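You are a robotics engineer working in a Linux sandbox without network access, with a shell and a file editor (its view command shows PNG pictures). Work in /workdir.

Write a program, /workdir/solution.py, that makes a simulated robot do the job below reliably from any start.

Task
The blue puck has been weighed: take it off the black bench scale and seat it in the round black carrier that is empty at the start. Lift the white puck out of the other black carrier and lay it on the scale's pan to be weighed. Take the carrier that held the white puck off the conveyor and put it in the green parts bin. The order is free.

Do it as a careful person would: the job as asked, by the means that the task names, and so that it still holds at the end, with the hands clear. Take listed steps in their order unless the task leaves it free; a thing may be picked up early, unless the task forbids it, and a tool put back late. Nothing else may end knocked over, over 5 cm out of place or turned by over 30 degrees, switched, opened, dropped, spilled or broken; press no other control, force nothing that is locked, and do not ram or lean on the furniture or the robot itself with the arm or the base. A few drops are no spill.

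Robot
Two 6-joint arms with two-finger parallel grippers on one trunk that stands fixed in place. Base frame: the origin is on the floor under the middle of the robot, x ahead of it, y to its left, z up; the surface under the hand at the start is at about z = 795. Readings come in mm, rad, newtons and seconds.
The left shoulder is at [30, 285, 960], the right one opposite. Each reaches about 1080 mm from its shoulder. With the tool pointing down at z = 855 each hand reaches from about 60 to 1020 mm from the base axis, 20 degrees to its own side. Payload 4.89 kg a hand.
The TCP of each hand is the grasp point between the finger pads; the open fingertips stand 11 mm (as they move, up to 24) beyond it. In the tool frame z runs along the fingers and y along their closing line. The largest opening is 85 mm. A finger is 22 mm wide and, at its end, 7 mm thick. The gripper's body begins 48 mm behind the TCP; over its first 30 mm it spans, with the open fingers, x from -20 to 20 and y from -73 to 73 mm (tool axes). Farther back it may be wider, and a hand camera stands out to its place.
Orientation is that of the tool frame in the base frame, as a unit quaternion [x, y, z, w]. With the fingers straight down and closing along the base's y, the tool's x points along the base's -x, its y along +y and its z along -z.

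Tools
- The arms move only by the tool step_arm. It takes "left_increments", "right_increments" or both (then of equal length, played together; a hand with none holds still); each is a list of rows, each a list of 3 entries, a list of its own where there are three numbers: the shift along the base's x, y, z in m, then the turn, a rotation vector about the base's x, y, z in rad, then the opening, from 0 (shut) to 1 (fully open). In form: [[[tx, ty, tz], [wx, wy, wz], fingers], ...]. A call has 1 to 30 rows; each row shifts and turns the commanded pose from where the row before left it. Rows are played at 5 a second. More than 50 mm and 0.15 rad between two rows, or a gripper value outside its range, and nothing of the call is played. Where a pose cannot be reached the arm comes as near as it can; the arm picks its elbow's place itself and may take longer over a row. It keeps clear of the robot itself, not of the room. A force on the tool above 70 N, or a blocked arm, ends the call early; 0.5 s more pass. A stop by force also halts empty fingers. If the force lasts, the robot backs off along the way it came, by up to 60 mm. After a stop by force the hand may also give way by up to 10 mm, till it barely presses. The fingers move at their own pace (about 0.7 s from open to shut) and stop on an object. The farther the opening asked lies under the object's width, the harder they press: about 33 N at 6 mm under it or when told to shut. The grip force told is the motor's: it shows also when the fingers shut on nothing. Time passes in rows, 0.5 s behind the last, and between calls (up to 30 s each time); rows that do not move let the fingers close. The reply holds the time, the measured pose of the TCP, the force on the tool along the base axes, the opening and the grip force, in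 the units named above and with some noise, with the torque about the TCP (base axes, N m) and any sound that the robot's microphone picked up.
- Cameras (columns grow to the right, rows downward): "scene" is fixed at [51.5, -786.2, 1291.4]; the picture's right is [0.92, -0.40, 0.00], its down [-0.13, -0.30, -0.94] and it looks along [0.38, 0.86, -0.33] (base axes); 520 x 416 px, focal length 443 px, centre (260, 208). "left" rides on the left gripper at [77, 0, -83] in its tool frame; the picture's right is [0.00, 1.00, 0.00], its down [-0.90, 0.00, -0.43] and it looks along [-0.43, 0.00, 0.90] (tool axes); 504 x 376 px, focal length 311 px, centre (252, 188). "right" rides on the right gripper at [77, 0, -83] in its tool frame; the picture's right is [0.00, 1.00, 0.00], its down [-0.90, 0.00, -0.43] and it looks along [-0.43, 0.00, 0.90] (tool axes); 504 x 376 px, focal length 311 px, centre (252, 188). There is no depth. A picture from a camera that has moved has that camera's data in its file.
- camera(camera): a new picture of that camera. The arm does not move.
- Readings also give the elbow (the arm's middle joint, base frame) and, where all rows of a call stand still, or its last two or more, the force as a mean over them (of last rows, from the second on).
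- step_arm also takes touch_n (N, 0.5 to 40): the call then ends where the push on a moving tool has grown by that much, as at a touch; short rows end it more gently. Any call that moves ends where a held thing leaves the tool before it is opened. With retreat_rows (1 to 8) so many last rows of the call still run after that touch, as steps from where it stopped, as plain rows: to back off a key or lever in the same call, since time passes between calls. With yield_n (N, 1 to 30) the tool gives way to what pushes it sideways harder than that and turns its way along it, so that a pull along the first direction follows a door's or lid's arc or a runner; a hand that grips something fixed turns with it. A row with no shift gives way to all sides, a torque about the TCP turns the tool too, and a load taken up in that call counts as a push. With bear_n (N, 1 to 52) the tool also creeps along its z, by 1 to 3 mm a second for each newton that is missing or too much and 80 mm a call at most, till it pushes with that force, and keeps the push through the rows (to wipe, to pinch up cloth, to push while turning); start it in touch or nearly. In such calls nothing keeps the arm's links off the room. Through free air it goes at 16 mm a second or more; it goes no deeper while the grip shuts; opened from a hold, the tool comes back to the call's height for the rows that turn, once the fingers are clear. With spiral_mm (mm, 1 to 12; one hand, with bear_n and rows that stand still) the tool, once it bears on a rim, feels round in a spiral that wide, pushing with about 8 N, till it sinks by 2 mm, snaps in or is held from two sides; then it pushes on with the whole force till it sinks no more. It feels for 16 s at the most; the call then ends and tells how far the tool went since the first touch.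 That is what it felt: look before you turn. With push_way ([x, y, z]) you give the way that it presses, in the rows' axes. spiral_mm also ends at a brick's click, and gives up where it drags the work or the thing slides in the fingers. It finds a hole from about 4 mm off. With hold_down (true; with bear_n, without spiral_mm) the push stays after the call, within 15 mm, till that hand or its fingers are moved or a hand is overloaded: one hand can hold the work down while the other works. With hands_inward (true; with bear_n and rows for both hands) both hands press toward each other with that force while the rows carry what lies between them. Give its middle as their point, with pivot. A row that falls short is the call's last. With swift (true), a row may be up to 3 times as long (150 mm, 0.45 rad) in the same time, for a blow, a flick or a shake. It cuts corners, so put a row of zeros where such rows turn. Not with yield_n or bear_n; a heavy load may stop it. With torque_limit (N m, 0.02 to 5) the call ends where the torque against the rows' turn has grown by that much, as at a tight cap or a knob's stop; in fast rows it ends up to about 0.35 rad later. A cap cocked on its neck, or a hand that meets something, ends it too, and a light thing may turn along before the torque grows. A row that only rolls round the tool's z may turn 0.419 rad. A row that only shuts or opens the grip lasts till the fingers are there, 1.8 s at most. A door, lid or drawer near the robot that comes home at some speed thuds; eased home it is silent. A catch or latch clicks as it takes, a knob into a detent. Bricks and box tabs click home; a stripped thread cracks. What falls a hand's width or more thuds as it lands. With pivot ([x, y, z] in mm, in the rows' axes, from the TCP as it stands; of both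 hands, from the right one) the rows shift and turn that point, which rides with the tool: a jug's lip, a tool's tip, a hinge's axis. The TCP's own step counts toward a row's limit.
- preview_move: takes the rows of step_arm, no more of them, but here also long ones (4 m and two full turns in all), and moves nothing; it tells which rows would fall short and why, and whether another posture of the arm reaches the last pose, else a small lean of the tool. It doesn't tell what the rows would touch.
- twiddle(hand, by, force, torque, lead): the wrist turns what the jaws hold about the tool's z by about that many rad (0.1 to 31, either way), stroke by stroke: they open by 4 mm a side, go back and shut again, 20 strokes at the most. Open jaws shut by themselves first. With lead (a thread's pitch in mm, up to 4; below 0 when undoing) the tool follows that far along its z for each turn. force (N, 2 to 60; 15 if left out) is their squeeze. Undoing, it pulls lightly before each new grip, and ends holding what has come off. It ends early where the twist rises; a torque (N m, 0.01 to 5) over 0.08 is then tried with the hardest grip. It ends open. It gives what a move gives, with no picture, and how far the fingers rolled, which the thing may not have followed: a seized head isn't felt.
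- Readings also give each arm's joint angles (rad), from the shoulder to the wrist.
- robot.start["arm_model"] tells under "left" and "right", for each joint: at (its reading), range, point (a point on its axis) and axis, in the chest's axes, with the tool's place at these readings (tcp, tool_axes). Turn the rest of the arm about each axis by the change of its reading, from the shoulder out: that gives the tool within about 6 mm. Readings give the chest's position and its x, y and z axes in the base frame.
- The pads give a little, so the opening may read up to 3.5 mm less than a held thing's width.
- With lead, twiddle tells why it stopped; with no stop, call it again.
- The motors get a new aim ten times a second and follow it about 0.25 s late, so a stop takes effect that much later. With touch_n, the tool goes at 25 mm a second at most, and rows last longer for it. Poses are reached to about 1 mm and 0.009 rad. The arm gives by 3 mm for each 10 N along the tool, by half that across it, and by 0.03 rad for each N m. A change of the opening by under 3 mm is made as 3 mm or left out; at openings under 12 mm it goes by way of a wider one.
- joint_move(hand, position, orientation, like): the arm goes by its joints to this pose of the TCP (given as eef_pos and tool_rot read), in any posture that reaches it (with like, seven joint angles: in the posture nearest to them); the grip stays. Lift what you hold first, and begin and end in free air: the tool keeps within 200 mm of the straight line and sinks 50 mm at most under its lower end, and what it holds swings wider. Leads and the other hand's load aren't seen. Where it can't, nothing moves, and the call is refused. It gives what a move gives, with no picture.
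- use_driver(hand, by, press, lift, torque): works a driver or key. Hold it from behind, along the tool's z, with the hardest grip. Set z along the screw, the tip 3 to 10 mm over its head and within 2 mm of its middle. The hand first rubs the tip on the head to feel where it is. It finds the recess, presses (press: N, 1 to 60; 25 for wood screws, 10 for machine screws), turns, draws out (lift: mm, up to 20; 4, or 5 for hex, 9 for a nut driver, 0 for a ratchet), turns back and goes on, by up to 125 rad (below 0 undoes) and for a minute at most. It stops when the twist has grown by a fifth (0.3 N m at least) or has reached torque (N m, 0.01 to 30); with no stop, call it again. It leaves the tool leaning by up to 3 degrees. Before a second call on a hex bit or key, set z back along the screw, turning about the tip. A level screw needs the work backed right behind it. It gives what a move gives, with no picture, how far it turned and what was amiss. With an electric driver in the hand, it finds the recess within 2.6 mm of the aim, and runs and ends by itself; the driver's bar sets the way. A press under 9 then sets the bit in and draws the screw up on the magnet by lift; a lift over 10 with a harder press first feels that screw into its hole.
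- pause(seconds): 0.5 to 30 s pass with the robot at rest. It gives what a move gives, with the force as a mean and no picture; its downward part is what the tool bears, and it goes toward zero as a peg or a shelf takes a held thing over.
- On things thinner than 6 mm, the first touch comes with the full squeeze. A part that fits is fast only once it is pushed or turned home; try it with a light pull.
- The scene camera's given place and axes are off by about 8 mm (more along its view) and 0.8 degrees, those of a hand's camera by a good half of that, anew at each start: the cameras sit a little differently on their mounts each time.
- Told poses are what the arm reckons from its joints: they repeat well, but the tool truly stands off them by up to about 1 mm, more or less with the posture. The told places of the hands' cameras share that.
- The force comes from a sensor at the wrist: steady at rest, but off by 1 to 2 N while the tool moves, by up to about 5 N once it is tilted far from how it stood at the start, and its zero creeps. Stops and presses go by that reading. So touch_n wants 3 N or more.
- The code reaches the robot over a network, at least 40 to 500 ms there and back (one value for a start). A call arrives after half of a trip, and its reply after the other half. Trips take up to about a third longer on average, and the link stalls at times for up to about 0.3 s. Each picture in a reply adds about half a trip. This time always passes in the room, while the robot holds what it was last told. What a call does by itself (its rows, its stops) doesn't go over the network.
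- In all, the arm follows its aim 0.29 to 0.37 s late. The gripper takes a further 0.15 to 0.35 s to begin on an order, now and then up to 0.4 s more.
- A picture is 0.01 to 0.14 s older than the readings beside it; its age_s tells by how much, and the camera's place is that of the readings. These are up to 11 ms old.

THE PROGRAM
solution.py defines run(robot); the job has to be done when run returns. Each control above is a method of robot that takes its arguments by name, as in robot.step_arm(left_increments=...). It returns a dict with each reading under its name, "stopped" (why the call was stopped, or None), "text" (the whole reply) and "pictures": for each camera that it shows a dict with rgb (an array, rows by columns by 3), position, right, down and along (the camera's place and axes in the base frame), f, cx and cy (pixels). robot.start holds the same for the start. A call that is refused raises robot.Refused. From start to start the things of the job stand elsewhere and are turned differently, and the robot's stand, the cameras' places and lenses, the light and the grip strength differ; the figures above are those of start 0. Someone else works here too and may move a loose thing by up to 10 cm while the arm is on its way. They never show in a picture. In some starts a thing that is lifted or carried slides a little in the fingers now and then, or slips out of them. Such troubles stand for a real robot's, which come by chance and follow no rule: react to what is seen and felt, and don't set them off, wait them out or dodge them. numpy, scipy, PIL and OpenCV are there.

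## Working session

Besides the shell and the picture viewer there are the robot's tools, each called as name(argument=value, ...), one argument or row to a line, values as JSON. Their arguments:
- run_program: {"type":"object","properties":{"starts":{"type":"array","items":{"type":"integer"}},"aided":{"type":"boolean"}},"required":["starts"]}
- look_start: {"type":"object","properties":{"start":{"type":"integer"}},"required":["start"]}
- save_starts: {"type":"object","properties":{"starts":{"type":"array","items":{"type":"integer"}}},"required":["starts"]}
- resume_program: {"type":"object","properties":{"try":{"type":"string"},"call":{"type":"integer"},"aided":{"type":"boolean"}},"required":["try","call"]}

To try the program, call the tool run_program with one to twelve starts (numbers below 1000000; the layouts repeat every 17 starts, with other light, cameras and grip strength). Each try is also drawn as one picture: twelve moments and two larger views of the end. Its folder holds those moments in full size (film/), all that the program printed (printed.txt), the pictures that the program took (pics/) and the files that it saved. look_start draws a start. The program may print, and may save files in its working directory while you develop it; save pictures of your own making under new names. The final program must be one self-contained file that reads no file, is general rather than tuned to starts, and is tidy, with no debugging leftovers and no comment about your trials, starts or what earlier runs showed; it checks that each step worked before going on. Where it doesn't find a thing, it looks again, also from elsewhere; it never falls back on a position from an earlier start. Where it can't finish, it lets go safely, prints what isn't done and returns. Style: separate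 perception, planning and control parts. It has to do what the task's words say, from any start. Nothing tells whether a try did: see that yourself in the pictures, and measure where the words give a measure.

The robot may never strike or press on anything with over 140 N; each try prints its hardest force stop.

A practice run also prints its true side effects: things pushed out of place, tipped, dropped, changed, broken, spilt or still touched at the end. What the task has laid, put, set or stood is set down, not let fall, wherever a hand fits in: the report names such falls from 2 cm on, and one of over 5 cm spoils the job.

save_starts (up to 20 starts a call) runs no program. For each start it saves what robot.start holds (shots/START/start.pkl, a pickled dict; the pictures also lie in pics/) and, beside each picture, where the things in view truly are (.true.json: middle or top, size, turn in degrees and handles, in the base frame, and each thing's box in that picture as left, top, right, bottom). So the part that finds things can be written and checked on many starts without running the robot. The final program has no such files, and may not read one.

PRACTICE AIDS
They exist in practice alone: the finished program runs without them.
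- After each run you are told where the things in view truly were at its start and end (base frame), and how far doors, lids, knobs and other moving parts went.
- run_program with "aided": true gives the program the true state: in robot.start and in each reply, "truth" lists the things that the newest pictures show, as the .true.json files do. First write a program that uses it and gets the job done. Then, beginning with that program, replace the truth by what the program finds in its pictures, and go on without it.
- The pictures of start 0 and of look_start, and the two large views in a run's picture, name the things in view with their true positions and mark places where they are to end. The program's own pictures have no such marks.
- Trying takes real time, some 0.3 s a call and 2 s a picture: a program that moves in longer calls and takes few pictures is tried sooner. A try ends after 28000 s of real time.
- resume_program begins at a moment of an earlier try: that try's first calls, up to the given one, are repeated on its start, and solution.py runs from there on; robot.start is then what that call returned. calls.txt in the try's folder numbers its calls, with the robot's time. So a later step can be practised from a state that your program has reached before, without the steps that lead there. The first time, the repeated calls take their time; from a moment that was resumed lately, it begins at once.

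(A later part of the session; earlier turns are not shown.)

```bash
cd /workdir; wc -l src/*; cat build.sh; diff -r src dev/src_v4 | head -300
```

```text
  200 src/0_head.py
  422 src/1_perception.py
  111 src/2_room.py
  272 src/3_planning.py
  130 src/4_control.py
  373 src/5_job.py
 1508 total
#!/bin/sh
# build.sh [dev]: concatenates src into solution.py
cd /workdir && cat src/[0-8]*.py > solution.py && if [ "$1" = dev ]; then cat dev/wrap.py >> solution.py; fi && python3 -m py_compile solution.py && wc -l solution.py
diff -r src/0_head.py dev/src_v4/0_head.py
38,39d37
< TABLE_AREA = ((-530, -160), (-500, 210))     # likewise: where a disc lies well within the table's edges
< 
diff -r src/2_room.py dev/src_v4/2_room.py
84,86d83
<     def table_places(self):
<         return self.conveyor.to_outer(box_corners(*(np.arange(*span, 25) for span in TABLE_AREA), [0]))
< 
diff -r src/3_planning.py dev/src_v4/3_planning.py
11d10
< AMPLE_ROOM = 110.0       # around a disc's middle, for any grasp
239,246c238,241
< def room_around(places, obstacles):
<     """How far places on the table, which is the first obstacle, lie from all the others."""
<     return np.min([obstacle.distance(places + UP * 10) for obstacle in obstacles[1:]], axis=0)
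< 
< 
< def table_settings(load, present, places, obstacles):
<     """(pose, cost) options for putting the held disc aside at one of these places on the table."""
<     room = room_around(places, obstacles)
---
> def table_settings(load, present, obstacles):
>     """(pose, cost) options for putting the held disc aside on the table, between known things."""
>     feet = box_corners(np.arange(340, 640, 40), np.arange(-360, 360, 40), [TABLE_Z])
>     room = np.min([obstacle.distance(feet + UP * 10) for obstacle in obstacles[1:]], axis=0)
248,271c243
<             for foot in places[room > min(load.kind.radius + 25, room.max() - 1)]]
< 
< 
< def way_out(disc, places, obstacles):
<     """The shift that slides a disc along the table to a much roomier one of the places, or None."""
<     foot = np.array([*disc.centre[:2], TABLE_Z])
<     room = np.minimum(room_around(np.linspace(foot, places, 20, axis=1), obstacles), AMPLE_ROOM)
<     free = np.all(room > np.minimum(room[:, :1] - 1, disc.kind.radius + 4), axis=1)
<     free &= room[:, -1] > room[:, 0] + 20
<     if disc.lowest > TABLE_Z + 6 or not free.any():
<         return None
<     costs = np.linalg.norm(places - foot, axis=1) - 2 * room[:, -1]
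<     return places[free][np.argmin(costs[free])] - foot
< 
< 
< def top_touches(disc, shift):
<     """(pose, cost) options for resting the shut fingertips on a disc in order to slide it by shift."""
<     options = []
<     for yaw, lean, share in product(YAWS, LEANS, (0.3, 0.5, 0.7)):
<         axes = tool_axes(yaw, lean)
<         lowest_corner = axes @ [PAD_HALF_WIDTH * np.sign(lean), 0, fingertip_reach(0)]
<         tcp = disc.top + share * disc.kind.radius * unit(shift) - lowest_corner
<         options.append((Pose(tcp, axes), abs(yaw) + abs(lean) + share))
<     return options
---
>             for foot in feet[room > min(load.kind.radius + 25, room.max() - 1)]]
diff -r src/4_control.py dev/src_v4/4_control.py
6,7c6,7
< FREE_STEP, CARRY_STEP, DRAG_STEP, FEEL_STEP = 45.0, 30.0, 7.0, 3.0      # mm a row
< TOUCH_FORCE, DRAG_FORCE = 4.0, 8.0                                      # N
---
> FREE_STEP, CARRY_STEP, FEEL_STEP = 45.0, 30.0, 3.0      # mm a row
> TOUCH_FORCE = 4.0
100,107d99
< 
<     def drag(self, touch, shift):
<         """Rest the fingertips on what lies at this pose, slide it by shift, and lift off."""
<         if not self.feel(touch.shifted(-9 * UP)):
<             raise Setback("the fingertips found nothing to rest on")
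<         rows = self.rows([self.pose.shifted(shift)], DRAG_STEP, 0.05)
<         self.play(rows, bear_n=DRAG_FORCE, push_way=(-UP).tolist())
<         self.move(self.pose.shifted(HOVER * UP))
diff -r src/5_job.py dev/src_v4/5_job.py
6c6
< ROUNDS, ATTEMPTS, APPROACHES, DRAGS = 3, 8, 5, 2
---
> ROUNDS, ATTEMPTS, APPROACHES = 3, 8, 5
126,153d125
<     def hover_over(self, name, poses, opening):
<         """Bring a hand with this opening over one of the poses at a disc; returns arm and pose, or None."""
<         disc = self.room.things[name]
<         for arm in self.arms_for(name, disc.centre) if poses else ():
<             if arm.opening_asked != opening:
<                 arm.set_opening(opening)
<             pose = self.travel(self.use(arm), poses, HOVER * disc.normal)
<             if pose is not None:
<                 return arm, pose
<         return None
< 
<     def draw_out(self, name):
<         """Slide a disc that lies hemmed in on the table into the open; returns whether that was tried."""
<         disc, obstacles = self.room.things[name], self.room.obstacles(without=[name])
<         shift = way_out(disc, self.room.table_places(), obstacles)
<         if shift is None:
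<             return False
<         poses = [pose for pose in rank_poses(top_touches(disc, shift), body_points(0), obstacles)
<                  if clearances(sweep(pose, pose.shifted(shift), 20), body_points(0), obstacles).min() > -1]
<         hovering = self.hover_over(name, poses, 0.0)
<         if hovering is None:
<             return False
<         arm, touch = hovering
<         arm.drag(touch, shift)
<         self.room.things[name] = replace(disc, centre=disc.centre + shift)
<         self.locate(name)
<         return True
< 
155,164c127,135
<         """Bring a hand over the disc, making room first if need be; returns the arm, grasp and grip."""
<         for grip in self.grips[name]:
<             for drags in range(DRAGS + 1):
<                 grasps = rank_poses(grip.grasps(self.room.things[name]), body_points(grip.opening),
<                                     self.room.obstacles(without=[name]))
<                 hovering = self.hover_over(name, grasps, grip.opening)
<                 if hovering is not None:
<                     return *hovering, grip
<                 if drags == DRAGS or not self.draw_out(name):
<                     break
---
>         """Bring a hand over the disc; returns the arm, its grip and its grasp."""
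>         disc, obstacles = self.room.things[name], self.room.obstacles(without=[name])
>         for grip, arm in product(self.grips[name], self.arms_for(name, disc.centre)):
>             grasps = rank_poses(grip.grasps(disc), body_points(grip.opening), obstacles)
>             if arm.opening_asked != grip.opening:
>                 arm.set_opening(grip.opening)
>             grasp = self.travel(self.use(arm), grasps, HOVER * disc.normal)
>             if grasp is not None:
>                 return arm, grip, grasp
171d141
<             arm, grasp, grip = self.hover_to_pick(name)
172a143
>             arm, grip, grasp = self.hover_to_pick(name)
175c146
<                     return arm, grasp.shifted(self.room.things[name].centre - expected.centre), grip
---
>                     return arm, grip, grasp.shifted(self.room.things[name].centre - expected.centre)
183c154
<         arm, grasp, grip = self.approach(name)
---
>         arm, grip, grasp = self.approach(name)
225,226c196
<             obstacles = self.room.obstacles(without=[arm.load_name])
<             options = table_settings(arm.load, arm.pose, self.room.table_places(), obstacles)
---
>             options = table_settings(arm.load, arm.pose, self.room.obstacles(without=[arm.load_name]))
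```

```bash
cd /workdir; cat src/5_job.py
```

```text
# ======================================================================================
# The job
# ======================================================================================

ROUNDS, ATTEMPTS, APPROACHES, DRAGS = 3, 8, 5, 2
FAR_LOOK, BELT_LOOK = 480.0, 380.0
CLOSE_LOOK = {BLUE: 170.0, WHITE: 290.0, SEAT: 250.0, SPARE: 290.0, SCALE: 380.0, BIN: 430.0}
BENCH_PLACES = [np.array([x, y, TABLE_Z]) for x, y in
                [(420, -220), (400, 270), (620, 50), (280, -350), (620, -400), (620, 400), (280, 50),
                 (300, 480), (450, -620)]]
BELT_PLACES = [np.array([x, y, BELT_Z]) for x, y in [(830, 160), (830, -120), (830, 420)]]


class Impasse(Setback):
    """A setback after which the same step would fail in the same way."""


class Job:
    """Ties perception, planning and control together; one arm works while the other is parked."""

    def __init__(self, robot):
        self.robot = robot
        self.left, self.right = Arm(robot, "left"), Arm(robot, "right")
        self.room = Room()
        self.parked = set()
        self.fallen = set()      # names of discs that slipped and have not been set down since
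        self.grips = {BLUE: [ACROSS], WHITE: [ACROSS], SPARE: [BY_RIM, BY_FLANKS]}
        self.picks = 0

    # ---- Getting about ----------------------------------------------------------------

    def other(self, arm):
        return self.right if arm is self.left else self.left

    def arms_for(self, name, place):
        """Both arms, first the one that suits this thing at this place."""
        boundary = 130 if name in (BLUE, SEAT) else -200
        return (self.left, self.right) if place[1] > boundary else (self.right, self.left)

    def travel(self, arm, poses, hover=np.zeros(3)):
        """Go to hover off the first pose that is in reach with room to rise; returns it, or None."""
        without = [] if arm.load is None else [arm.load_name]
        terrain, body = Terrain(self.room.obstacles(without)), arm.body()
        for pose in islice(poses, 16):
            goal = pose.shifted(hover)
            if arm.load is None:
                routes = [plan_route(arm.pose, goal, body, terrain)]
            else:
                loose_things = self.room.loose_things(without)
                routes = plan_carries(arm.pose, goal, body, arm.load, terrain, loose_things)
            for route in routes:
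                if arm.reaches([*route, pose, pose.shifted((HOVER + 10) * UP)]):
                    self.parked.discard(arm)
                    arm.move(*route)
                    return pose
        return None

    def use(self, arm):
        """The arm, once the other one has made way."""
        self.park(self.other(arm))
        return arm

    def park(self, arm):
        """Take the arm to its own side, with its camera on the scale."""
        if arm not in self.parked and SCALE in self.room.things:
            if self.travel(arm, side_poses(self.room.place_of(SCALE), arm.side, arm.mount)) is None:
                raise Impasse(f"the {arm.name} hand cannot make way")
            self.parked.add(arm)

    # ---- Looking ----------------------------------------------------------------------

    def look_at(self, name, target, distance):
        """A view of the place where a thing may be, or None if no hand gets there."""
        for arm in self.arms_for(name, target):
            poses = rank_poses(look_poses(target, distance, arm.mount), body_points(FULL_OPENING),
                               self.room.obstacles())
            if self.travel(self.use(arm), poses) is not None:
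                if arm.opening_asked < FULL_OPENING:
                    arm.set_opening(FULL_OPENING)
                return arm.look()
        return None

    def locate(self, name):
        """Find a thing, first where it is expected; returns a close view of it."""
        room, close = self.room, CLOSE_LOOK[name]
        places = BENCH_PLACES + (BELT_PLACES if name in (WHITE, SPARE) else [])
        looks = []
        if name in room.things:
            expected = room.place_of(name)
            places = sorted(places, key=lambda place: np.linalg.norm(place - expected))
            looks = [(expected, close), (expected, FAR_LOOK)]
        elif name == WHITE:
            places = BELT_PLACES
        looks += [(place, FAR_LOOK if place[2] < BELT_Z else BELT_LOOK) for place in places]
        for target, distance in looks:
            for _ in range(3):
                view = self.look_at(name, target, distance)
                if view is None or not room.spot(view, name):
                    break
                if distance == close and flat_distance(room.place_of(name), target) < 45:
                    return view
                target, distance = room.place_of(name), close
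        raise Impasse(f"the {name} is nowhere to be seen")

    def watch_scale(self, arm):
        """Let a parked arm find the scale, from elsewhere if need be; returns whether it did."""
        others = iter(side_poses(self.room.place_of(SCALE), arm.side, arm.mount)[1:])
        while not self.room.spot(arm.look(), SCALE):
            if self.travel(arm, others) is None:
                return False
        return True

    def survey(self):
        """Get to know where everything stands, from afar where that is enough."""
        for place, names in zip(BENCH_PLACES, [(BLUE, SEAT, SCALE), (BIN,)]):
            view = self.look_at(names[0], place, FAR_LOOK)
            for name in names if view else ():
                self.room.spot(view, name)
        for name in (SCALE, BIN, WHITE, SEAT):
            if name == BIN or name not in self.room.things:
                self.locate(name)

    # ---- Picking up and setting down --------------------------------------------------

    def hover_over(self, name, poses, opening):
        """Bring a hand with this opening over one of the poses at a disc; returns arm and pose, or None."""
        disc = self.room.things[name]
        for arm in self.arms_for(name, disc.centre) if poses else ():
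            if arm.opening_asked != opening:
                arm.set_opening(opening)
            pose = self.travel(self.use(arm), poses, HOVER * disc.normal)
            if pose is not None:
                return arm, pose
        return None

    def draw_out(self, name):
        """Slide a disc that lies hemmed in on the table into the open; returns whether that was tried."""
        disc, obstacles = self.room.things[name], self.room.obstacles(without=[name])
        shift = way_out(disc, self.room.table_places(), obstacles)
        if shift is None:
            return False
        poses = [pose for pose in rank_poses(top_touches(disc, shift), body_points(0), obstacles)
                 if clearances(sweep(pose, pose.shifted(shift), 20), body_points(0), obstacles).min() > -1]
        hovering = self.hover_over(name, poses, 0.0)
        if hovering is None:
            return False
        arm, touch = hovering
        arm.drag(touch, shift)
        self.room.things[name] = replace(disc, centre=disc.centre + shift)
        self.locate(name)
        return True

    def hover_to_pick(self, name):
        """Bring a hand over the disc, making room first if need be; returns the arm, grasp and grip."""
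        for grip in self.grips[name]:
            for drags in range(DRAGS + 1):
                grasps = rank_poses(grip.grasps(self.room.things[name]), body_points(grip.opening),
                                    self.room.obstacles(without=[name]))
                hovering = self.hover_over(name, grasps, grip.opening)
                if hovering is not None:
                    return *hovering, grip
                if drags == DRAGS or not self.draw_out(name):
                    break
        raise Impasse(f"no hand can get at the {name}")

    def approach(self, name):
        """Hover over a disc, as hover_to_pick does, until two looks agree on its place."""
        confirmed = False
        for _ in range(APPROACHES):
            arm, grasp, grip = self.hover_to_pick(name)
            expected = self.room.things[name]
            if self.room.spot(arm.look(), name) or confirmed:
                if self.room.things[name].is_near(expected):
                    return arm, grasp.shifted(self.room.things[name].centre - expected.centre), grip
            else:
                self.locate(name)
                confirmed = self.room.things[name].is_near(expected)
        raise Setback(f"the {name} does not stay where it was seen")

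    def pick(self, name):
        """Take a disc up; returns the arm that holds it. A grip that misses goes last next time."""
        arm, grasp, grip = self.approach(name)
        self.picks += 1
        try:
            arm.take(name, self.room.things[name], grip, grasp)
        except Missed:
            self.grips[name].sort(key=lambda other: other is grip)
            raise
        arm.move(arm.pose.shifted(ROUTE_MARGIN * UP), step=10)
        return arm

    def hover_to_set(self, arm, options, height):
        """Bring the held disc over the best of these setting poses; returns that pose."""
        obstacles = self.room.obstacles(without=[arm.load_name] + [SEAT] * (arm.load_name == BLUE))
        body = np.vstack([arm.body(), body_points(arm.grip.opening)])
        ranked = rank_poses([(pose.shifted(2 * UP), cost) for pose, cost in options], body, obstacles)
        pose = self.travel(arm, [pose.shifted(-2 * UP) for pose in ranked], height * UP)
        if pose is None:
            raise Setback(f"there is no room to set the {arm.load_name} down")
        return pose

    def set_down(self, arm, pose):
        """Lower the held disc until it rests at about this pose, and let go.

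        A carrier, held off its middle, may turn in the fingers before it pushes back.
        """
        yields = arm.load.kind is CARRIER
        touched = arm.feel(pose.shifted((-4 if yields else -9) * UP), step=5)
        if not (touched or yields) or arm.pose.origin[2] > pose.origin[2] + 15:
            raise Setback(f"the {arm.load_name} did not come to rest where it should")
        self.release(arm)

    def release(self, arm):
        """Let go of a disc that rests, and draw the fingers clear of it."""
        name = arm.load_name
        self.room.things[name] = arm.let_go(arm.grip.opening)
        self.fallen.discard(name)
        free = arm.pose.shifted(arm.grip.advance / 2 * arm.pose.axes[:, 0])
        arm.move(free, free.shifted(HOVER * UP), step=15)

    def put_aside(self, arm):
        """Set the held disc down on a free part of the table, or else on what is under it."""
        try:
            obstacles = self.room.obstacles(without=[arm.load_name])
            options = table_settings(arm.load, arm.pose, self.room.table_places(), obstacles)
            self.set_down(arm, self.hover_to_set(arm, options, ROUTE_MARGIN))
        except Slipped:
            raise
        except Setback:
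            arm.feel(arm.pose.shifted((TABLE_Z - 9 - arm.load.carried_by(arm.pose).lowest) * UP), step=5)
            self.release(arm)

    def recover(self, setback):
        """After a setback, leave both hands empty."""
        print(f"Setback: {setback}.")
        for arm in (self.left, self.right):
            try:
                if arm.load is not None and not isinstance(setback, Slipped):
                    self.put_aside(arm)
                elif arm.load is not None:
                    self.fallen.add(arm.load_name)
                    self.room.note_fall(arm.load_name, arm.let_go(arm.load_width + 9))
                    self.robot.pause(seconds=1.0)
                elif arm not in self.parked:
                    if arm.opening_asked == 0:
                        arm.set_opening(arm.opening + 14)
                    arm.move(arm.pose.shifted(ROUTE_MARGIN * UP))
            except Slipped as slip:
                self.recover(slip)
            except Setback as trouble:
                print(f"Setback: {trouble}.")

    # ---- The three steps, each with its check -----------------------------------------

    def blue_is_seated(self):
        self.locate(SEAT)
        view = self.locate(BLUE)
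        puck, seat = self.room.things[BLUE], self.room.things[SEAT]
        return (flat_distance(puck.centre, seat.centre) < 20 and is_seated(view, puck, seat)
                and BLUE not in self.fallen)

    def seat_blue(self):
        room = self.room
        arm = self.pick(BLUE)
        for _ in range(APPROACHES):
            expected = room.things[SEAT]
            options = level_settings(arm.load, expected.top - RECESS_DEPTH * UP, tool_yaw(arm.pose))
            self.hover_to_set(arm, options, HOVER)
            if not room.spot(arm.look(), SEAT):
                raise Setback(f"the {SEAT} is not where it was")
            if room.things[SEAT].is_near(expected) and self.lower_into_seat(arm):
                return self.release(arm)
        raise Setback(f"the {BLUE} does not go into the carrier")

    def lower_into_seat(self, arm):
        """Lower the puck until it touches; returns whether it got down to the floor of the recess."""
        floor = np.array([*self.room.things[SEAT].centre[:2], TABLE_Z + CARRIER.height - RECESS_DEPTH])
        seated = setting_pose(arm.load, floor, tool_yaw(arm.pose))
        over_rim = seated.shifted((RECESS_DEPTH + 4) * UP)
        if not arm.feel(over_rim, step=5) and flat_distance(arm.pose.origin, over_rim.origin) > 0.3:
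            arm.move(over_rim)
        return arm.feel(seated.shifted(-5 * UP)) and arm.pose.origin[2] < seated.origin[2] + 2.2

    def white_is_on_pan(self):
        self.locate(WHITE)
        if WHITE in self.fallen or is_on_conveyor(self.room.things[WHITE]):
            return False
        self.locate(SCALE)
        return self.room.lies_on_pan(self.room.things[WHITE])

    def lay_white(self):
        room = self.room
        if BLUE in room.things and flat_distance(room.things[BLUE].centre, room.pan_middle()) < 100:
            raise Impasse("the pan is not free")
        arm = self.pick(WHITE)
        for _ in range(APPROACHES):
            expected = room.pan_middle()
            options = level_settings(arm.load, expected, tool_yaw(arm.pose))
            pose = self.hover_to_set(arm, options, ROUTE_MARGIN)
            if not self.watch_scale(self.other(arm)):
                raise Setback(f"the {SCALE} is not where it was")
            if flat_distance(room.pan_middle(), expected) < 14:
                arm.look()
                return self.set_down(arm, setting_pose(arm.load, expected, tool_yaw(pose)))
        raise Setback(f"the {SCALE} does not stay where it was seen")

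    def spare_is_in_bin(self):
        try:
            self.locate(SPARE)
        except Impasse:
            if shows_black_in_bin(self.locate(BIN), self.room.things[BIN]):
                return True
            raise
        if is_on_conveyor(self.room.things[SPARE]):
            return False
        self.locate(BIN)
        return self.room.lies_in_bin(self.room.things[SPARE])

    def bin_spare(self):
        room = self.room
        arm = self.pick(SPARE)
        for _ in range(APPROACHES):
            expected, load = room.things[BIN], arm.load
            options = bin_settings(load, expected, tool_yaw(arm.pose))
            pose = self.hover_to_set(arm, options, BIN_HEIGHT + ROUTE_MARGIN)
            if not room.spot(arm.look(), BIN):
                raise Setback(f"the {BIN} is not where it was")
            ends = [[BIN_LENGTH / 2, 0, 0], [-BIN_LENGTH / 2, 0, 0]]
            shift = abs(room.things[BIN].to_outer(ends) - expected.to_outer(ends)).max()
            if shift < 6 and arm.load.is_near(load):
                return self.set_down(arm, pose)
        raise Setback(f"the {BIN} does not stay where it was seen")

    # ---- The whole --------------------------------------------------------------------

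    def see_through(self, check, act):
        """Act until the check holds; returns whether it does."""
        for attempt in range(ATTEMPTS + 1):
            try:
                if check():
                    return True
                if attempt < ATTEMPTS:
                    act()
            except Setback as setback:
                self.recover(setback)
                if isinstance(setback, Impasse):
                    break
        return False

    def work(self):
        """Do the steps, then go over them again until a round needs no work. Returns what is undone."""
        steps = {"seating the blue puck in the carrier": (self.blue_is_seated, self.seat_blue),
                 "laying the white puck on the scale's pan": (self.white_is_on_pan, self.lay_white),
                 "putting the conveyor's carrier in the bin": (self.spare_is_in_bin, self.bin_spare)}
        undone = list(steps)
        try:
            self.survey()
            for _ in range(ROUNDS):
                picks = self.picks
                undone = [title for title, step in steps.items() if not self.see_through(*step)]
                if self.picks == picks:
                    break
            for arm in (self.left, self.right):
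                self.park(arm)
        except Setback as setback:
            self.recover(setback)
        return undone


def run(robot):
    undone = Job(robot).work()
    print("Not done: " + "; ".join(undone) + "." if undone else "All three steps are done.")
```

```bash
cd /workdir; cat src/0_head.py src/2_room.py
```

```text
"""Seat the blue puck, lay the white puck on the scale, and bin the carrier that held it.

Lengths are in mm and angles in rad, in the robot's base frame unless a name says otherwise.
The parts are: dimensions and geometry, perception, planning, control, and the job itself.
"""
from dataclasses import dataclass, replace
from functools import cached_property, lru_cache
from itertools import combinations, islice, product
from typing import Callable

import cv2
import numpy as np
from scipy.optimize import minimize
from scipy.spatial.transform import Rotation

# ======================================================================================
# Dimensions and geometry
# ======================================================================================

TABLE_Z, BELT_Z = 795.0, 945.0
UP = np.array([0.0, 0.0, 1.0])

RECESS_DEPTH = 5.0                           # of the hollow in a carrier that takes a puck
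SCALE_LENGTH, SCALE_WIDTH, SCALE_HEIGHT = 220.0, 170.0, 18.0
PAN_OFFSET, PAN_HALF_WIDTH = 18.0, 70.0      # the pan's middle lies away from the display
DISPLAY_OFFSET, DISPLAY_SIZE = 86.0, (24.5, 60.5)
BIN_LENGTH, BIN_WIDTH, BIN_HEIGHT = 235.0, 150.0, 125.0
BIN_WALL, BIN_FLOOR, BIN_FRONT_HEIGHT = 7.0, 4.0, 65.0

# The conveyor's parts, as x and y ranges from the carrier's stopping place, and their tops.
CONVEYOR_PARTS = [((-112, 500), (-900, 900), BELT_Z),            # belts and frame
                  ((-120, 500), (-320, -90), BELT_Z),            # the cross belt's end
                  ((-152, 0), (175, 450), BELT_Z - 20),          # motor cover
                  ((-142, 200), (-900, -415), BELT_Z - 45),      # control panel
                  ((50, 500), (-115, -62), BELT_Z + 48),         # guide rail
                  ((115, 500), (-115, 900), BELT_Z + 80)]        # fittings behind the belt

TABLE_AREA = ((-530, -160), (-500, 210))     # likewise: where a disc lies well within the table's edges

FULL_OPENING = 85.0
PAD_HALF_WIDTH, PAD_THICKNESS = 11.0, 7.0


@dataclass(frozen=True)
class Kind:
    """A sort of round thing, and the picture channel in which it stands out."""
    name: str
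    radius: float
    height: float
    channel: str


BLUE_PUCK = Kind("blue puck", 38.0, 19.0, "blueness")
WHITE_PUCK = Kind("white puck", 38.0, 19.0, "brightness")
CARRIER = Kind("carrier", 50.0, 13.0, "darkness")


@dataclass(frozen=True)
class Pose:
    """A frame: its origin, and its axes as the columns of a matrix."""
    origin: np.ndarray
    axes: np.ndarray

    @property
    def yaw(self):
        return float(np.arctan2(self.axes[1, 0], self.axes[0, 0]))

    def to_outer(self, points):
        return np.asarray(points) @ self.axes.T + self.origin

    def to_inner(self, points):
        return (np.asarray(points) - self.origin) @ self.axes

    def __matmul__(self, inner):
        return Pose(self.to_outer(inner.origin), self.axes @ inner.axes)

    def inverse(self):
        return Pose(-self.origin @ self.axes, self.axes.T)

    def shifted(self, shift):
        return Pose(self.origin + shift, self.axes)

    def at_height(self, z):
        return self.shifted(UP * (z - self.origin[2]))


@dataclass(frozen=True)
class Disc:
    """A puck or carrier.

    support is the share of its outline that a picture bore out.
    """
    kind: Kind
    centre: np.ndarray
    normal: np.ndarray
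    support: float = 0.0

    @property
    def tilt(self):
        return float(np.arccos(min(1.0, abs(self.normal[2]))))

    @property
    def lowest(self):
        return (self.centre[2] - self.kind.height / 2 * np.cos(self.tilt)
                - self.kind.radius * np.sin(self.tilt))

    @property
    def top(self):
        return self.centre + self.normal * self.kind.height / 2

    @property
    def corners(self):
        return np.vstack([self.circle(self.kind.radius, side * self.kind.height / 2) for side in (-1, 1)])

    def distance(self, points):
        axial = (points - self.centre) @ self.normal
        radial = np.linalg.norm(points - self.centre - axial[..., None] * self.normal, axis=-1)
        return outside(np.stack([radial - self.kind.radius, abs(axial) - self.kind.height / 2], -1))

    def is_near(self, other):
        return (np.linalg.norm(self.centre - other.centre) < 8
                and np.linalg.norm(self.normal - other.normal) < 0.1)

    def carried_by(self, pose):
        return replace(self, centre=pose.to_outer(self.centre), normal=pose.axes @ self.normal)

    def circle(self, radius, lift, count=72):
        """Points of a circle about the disc's axis, lift above its middle."""
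        angles = np.arange(count) * 2 * np.pi / count
        flat = np.column_stack([radius * np.cos(angles), radius * np.sin(angles),
                                np.full(count, lift)])
        return flat @ turn_between(UP, self.normal).T + self.centre


@dataclass(frozen=True)
class Block:
    """A box, given by its x, y and z ranges in a frame."""
    frame: Pose
    ranges: tuple

    @property
    def corners(self):
        return self.frame.to_outer(box_corners(*self.ranges))

    def distance(self, points):
        low, high = np.transpose(self.ranges)
        inner = self.frame.to_inner(points)
        return outside(np.maximum(low - inner, inner - high))


def outside(gaps):
    """The distance to a body from the gaps along its axes; below zero inside it."""
    return np.linalg.norm(np.maximum(gaps, 0), axis=-1) + np.minimum(gaps.max(axis=-1), 0)


def turn(vector):
    return Rotation.from_rotvec(vector).as_matrix()


def turn_vector(matrix):
    return Rotation.from_matrix(matrix).as_rotvec()


def turn_between(source, target):
    """The least turn that takes one unit vector to another."""
    axis = np.cross(source, target)
    sine = np.linalg.norm(axis)
    return np.eye(3) if sine < 1e-9 else turn(axis / sine * np.arctan2(sine, source @ target))


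def unit(vectors):
    return vectors / np.maximum(np.linalg.norm(vectors, axis=-1, keepdims=True), 1e-9)


def heading(angle):
    return np.array([np.cos(angle), np.sin(angle), 0.0])


def flat_distance(a, b):
    return float(np.linalg.norm((a - b)[:2]))


def on_table(x, y, yaw):
    return Pose(np.array([x, y, TABLE_Z]), turn(UP * yaw))


def box_corners(xs, ys, zs):
    return np.array([[x, y, z] for x in xs for y in ys for z in zs], float)


def box_edges(xs, ys, zs, spacing):
    """Points along a box's edges, at most spacing apart."""
    return np.vstack([np.linspace(a, b, int(np.linalg.norm(b - a) // spacing) + 2)
                      for a, b in combinations(box_corners(xs, ys, zs), 2) if np.sum(a != b) == 1])


def fingertip_reach(opening):
    """How far the fingertips stand beyond the TCP: they swing on 57.5 mm links."""
    return float(np.sqrt(57.5 ** 2 - (opening / 2 - 5.5) ** 2) - 33.0)


# ---- What is known of the room --------------------------------------------------------

BLUE, WHITE, SEAT, SPARE = "blue puck", "white puck", "carrier on the table", "conveyor's carrier"
SCALE, BIN = "scale", "bin"
KINDS = {BLUE: BLUE_PUCK, WHITE: WHITE_PUCK, SEAT: CARRIER, SPARE: CARRIER}


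class Room:
    """Where each thing was last seen: a Disc for pucks and carriers, a frame for scale and bin."""

    def __init__(self):
        self.things = {}
        self.conveyor = None

    def place_of(self, name):
        thing = self.things[name]
        return thing.top if name in KINDS else thing.origin + UP * (60 if name == BIN else SCALE_HEIGHT)

    def spot(self, view, name):
        """Look for a thing in a picture and note it; returns whether it was found."""
        if name == SCALE:
            found = find_scale(view)
        elif name == BIN:
            found = find_bin(view, self.things.get(BIN))
        else:
            found = self.spot_disc(view, name)
        if found is not None:
            self.things[name] = found
            if name == WHITE and self.conveyor is None:
                self.note_conveyor()
        return found is not None

    def spot_disc(self, view, name):
        """The disc, sought first where it was and then all over the picture; or None."""
        refit = fit_on_table if name == SEAT else fit_lying
        if name in self.things:
            disc = refit(view, self.things[name], slack=9)
            if is_convincing(view, disc, least_shown=0.3) and self.may_be(name, disc):
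                return disc
        on_bench, on_belt = (TABLE_Z, TABLE_Z + 25), (BELT_Z, BELT_Z + 12)
        levels = [on_bench, on_belt] if name in (WHITE, SPARE) else [on_bench]
        discs = [disc for level in levels for disc in find_discs(view, KINDS[name], *level)
                 if self.may_be(name, disc)]
        return refit(view, max(discs, key=lambda disc: disc.support), slack=4) if discs else None

    def may_be(self, name, disc):
        """Whether the named thing could lie where this disc was seen."""
        if name == SPARE and SEAT in self.things:
            if flat_distance(disc.centre, self.things[SEAT].centre) < CARRIER.radius:
                return False
        if self.conveyor is None:
            return name != WHITE or is_on_conveyor(disc)
        depth = self.conveyor.to_inner(disc.centre)[0]
        return depth > -140 if is_on_conveyor(disc) else depth < -40

    def note_conveyor(self):
        """The white puck starts at the conveyor's stopping place, in its carrier."""
        x, y, _ = self.things[WHITE].centre
        self.conveyor = on_table(x, y, 0.0)
        self.things[SPARE] = Disc(CARRIER, np.array([x, y, BELT_Z + CARRIER.height / 2]), UP)

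    def note_fall(self, name, disc):
        """Expect a disc that was dropped to lie on what was under it."""
        over_belt = self.conveyor is not None and self.conveyor.to_inner(disc.centre)[0] > -110
        z = (BELT_Z if over_belt else TABLE_Z) + disc.kind.height / 2
        self.things[name] = Disc(disc.kind, np.array([*disc.centre[:2], z]), UP)

    def obstacles(self, without=()):
        blocks = [Block(on_table(0, 0, 0), ((-2000, 2000), (-2000, 2000), (-100, 0)))]
        if self.conveyor is not None:
            blocks += [Block(self.conveyor, (xs, ys, (0, top - TABLE_Z))) for xs, ys, top in CONVEYOR_PARTS]
        return blocks + self.loose_things(without)

    def loose_things(self, without=()):
        things = [self.things[name] for name in KINDS if name in self.things and name not in without]
        if BIN in self.things:
            things += [Block(self.things[BIN], slab) for slab in bin_slabs()]
        if SCALE in self.things:
            x, y = SCALE_LENGTH / 2, SCALE_WIDTH / 2
            things.append(Block(self.things[SCALE], ((-x, x), (-y, y), (0, SCALE_HEIGHT))))
        return things

    def table_places(self):
        return self.conveyor.to_outer(box_corners(*(np.arange(*span, 25) for span in TABLE_AREA), [0]))

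    def pan_middle(self):
        return self.things[SCALE].to_outer([PAN_OFFSET, 0, SCALE_HEIGHT])

    def lies_on_pan(self, puck):
        offset = (puck.centre - self.pan_middle()) @ self.things[SCALE].axes
        return (abs(offset[:2]).max() < PAN_HALF_WIDTH - puck.kind.radius - 8 and puck.tilt < 0.08
                and abs(offset[2] - puck.kind.height / 2) < 6)

    def lies_in_bin(self, disc):
        inner = self.things[BIN].to_inner(disc.centre)
        return bool(np.all(abs(inner[:2]) < [BIN_LENGTH / 2, BIN_WIDTH / 2]) and inner[2] < BIN_FRONT_HEIGHT)


def is_on_conveyor(disc):
    return disc.lowest > BELT_Z - 45


def is_seated(view, puck, carrier):
    """Whether the puck lies in the carrier's recess; caught on the rim it is off centre and juts up."""
    puck = fit_disc(view, puck, slack=3, tilt_slack=0.05, sunk=RECESS_DEPTH)
    view.hide_disc(puck)
    carrier = fit_on_table(view, carrier, slack=4)
    jut = puck.corners[:, 2].max() - (carrier.top[2] - RECESS_DEPTH + puck.kind.height)
    return carrier.support > 0.6 and flat_distance(puck.centre, carrier.centre) + jut < 4.5
```

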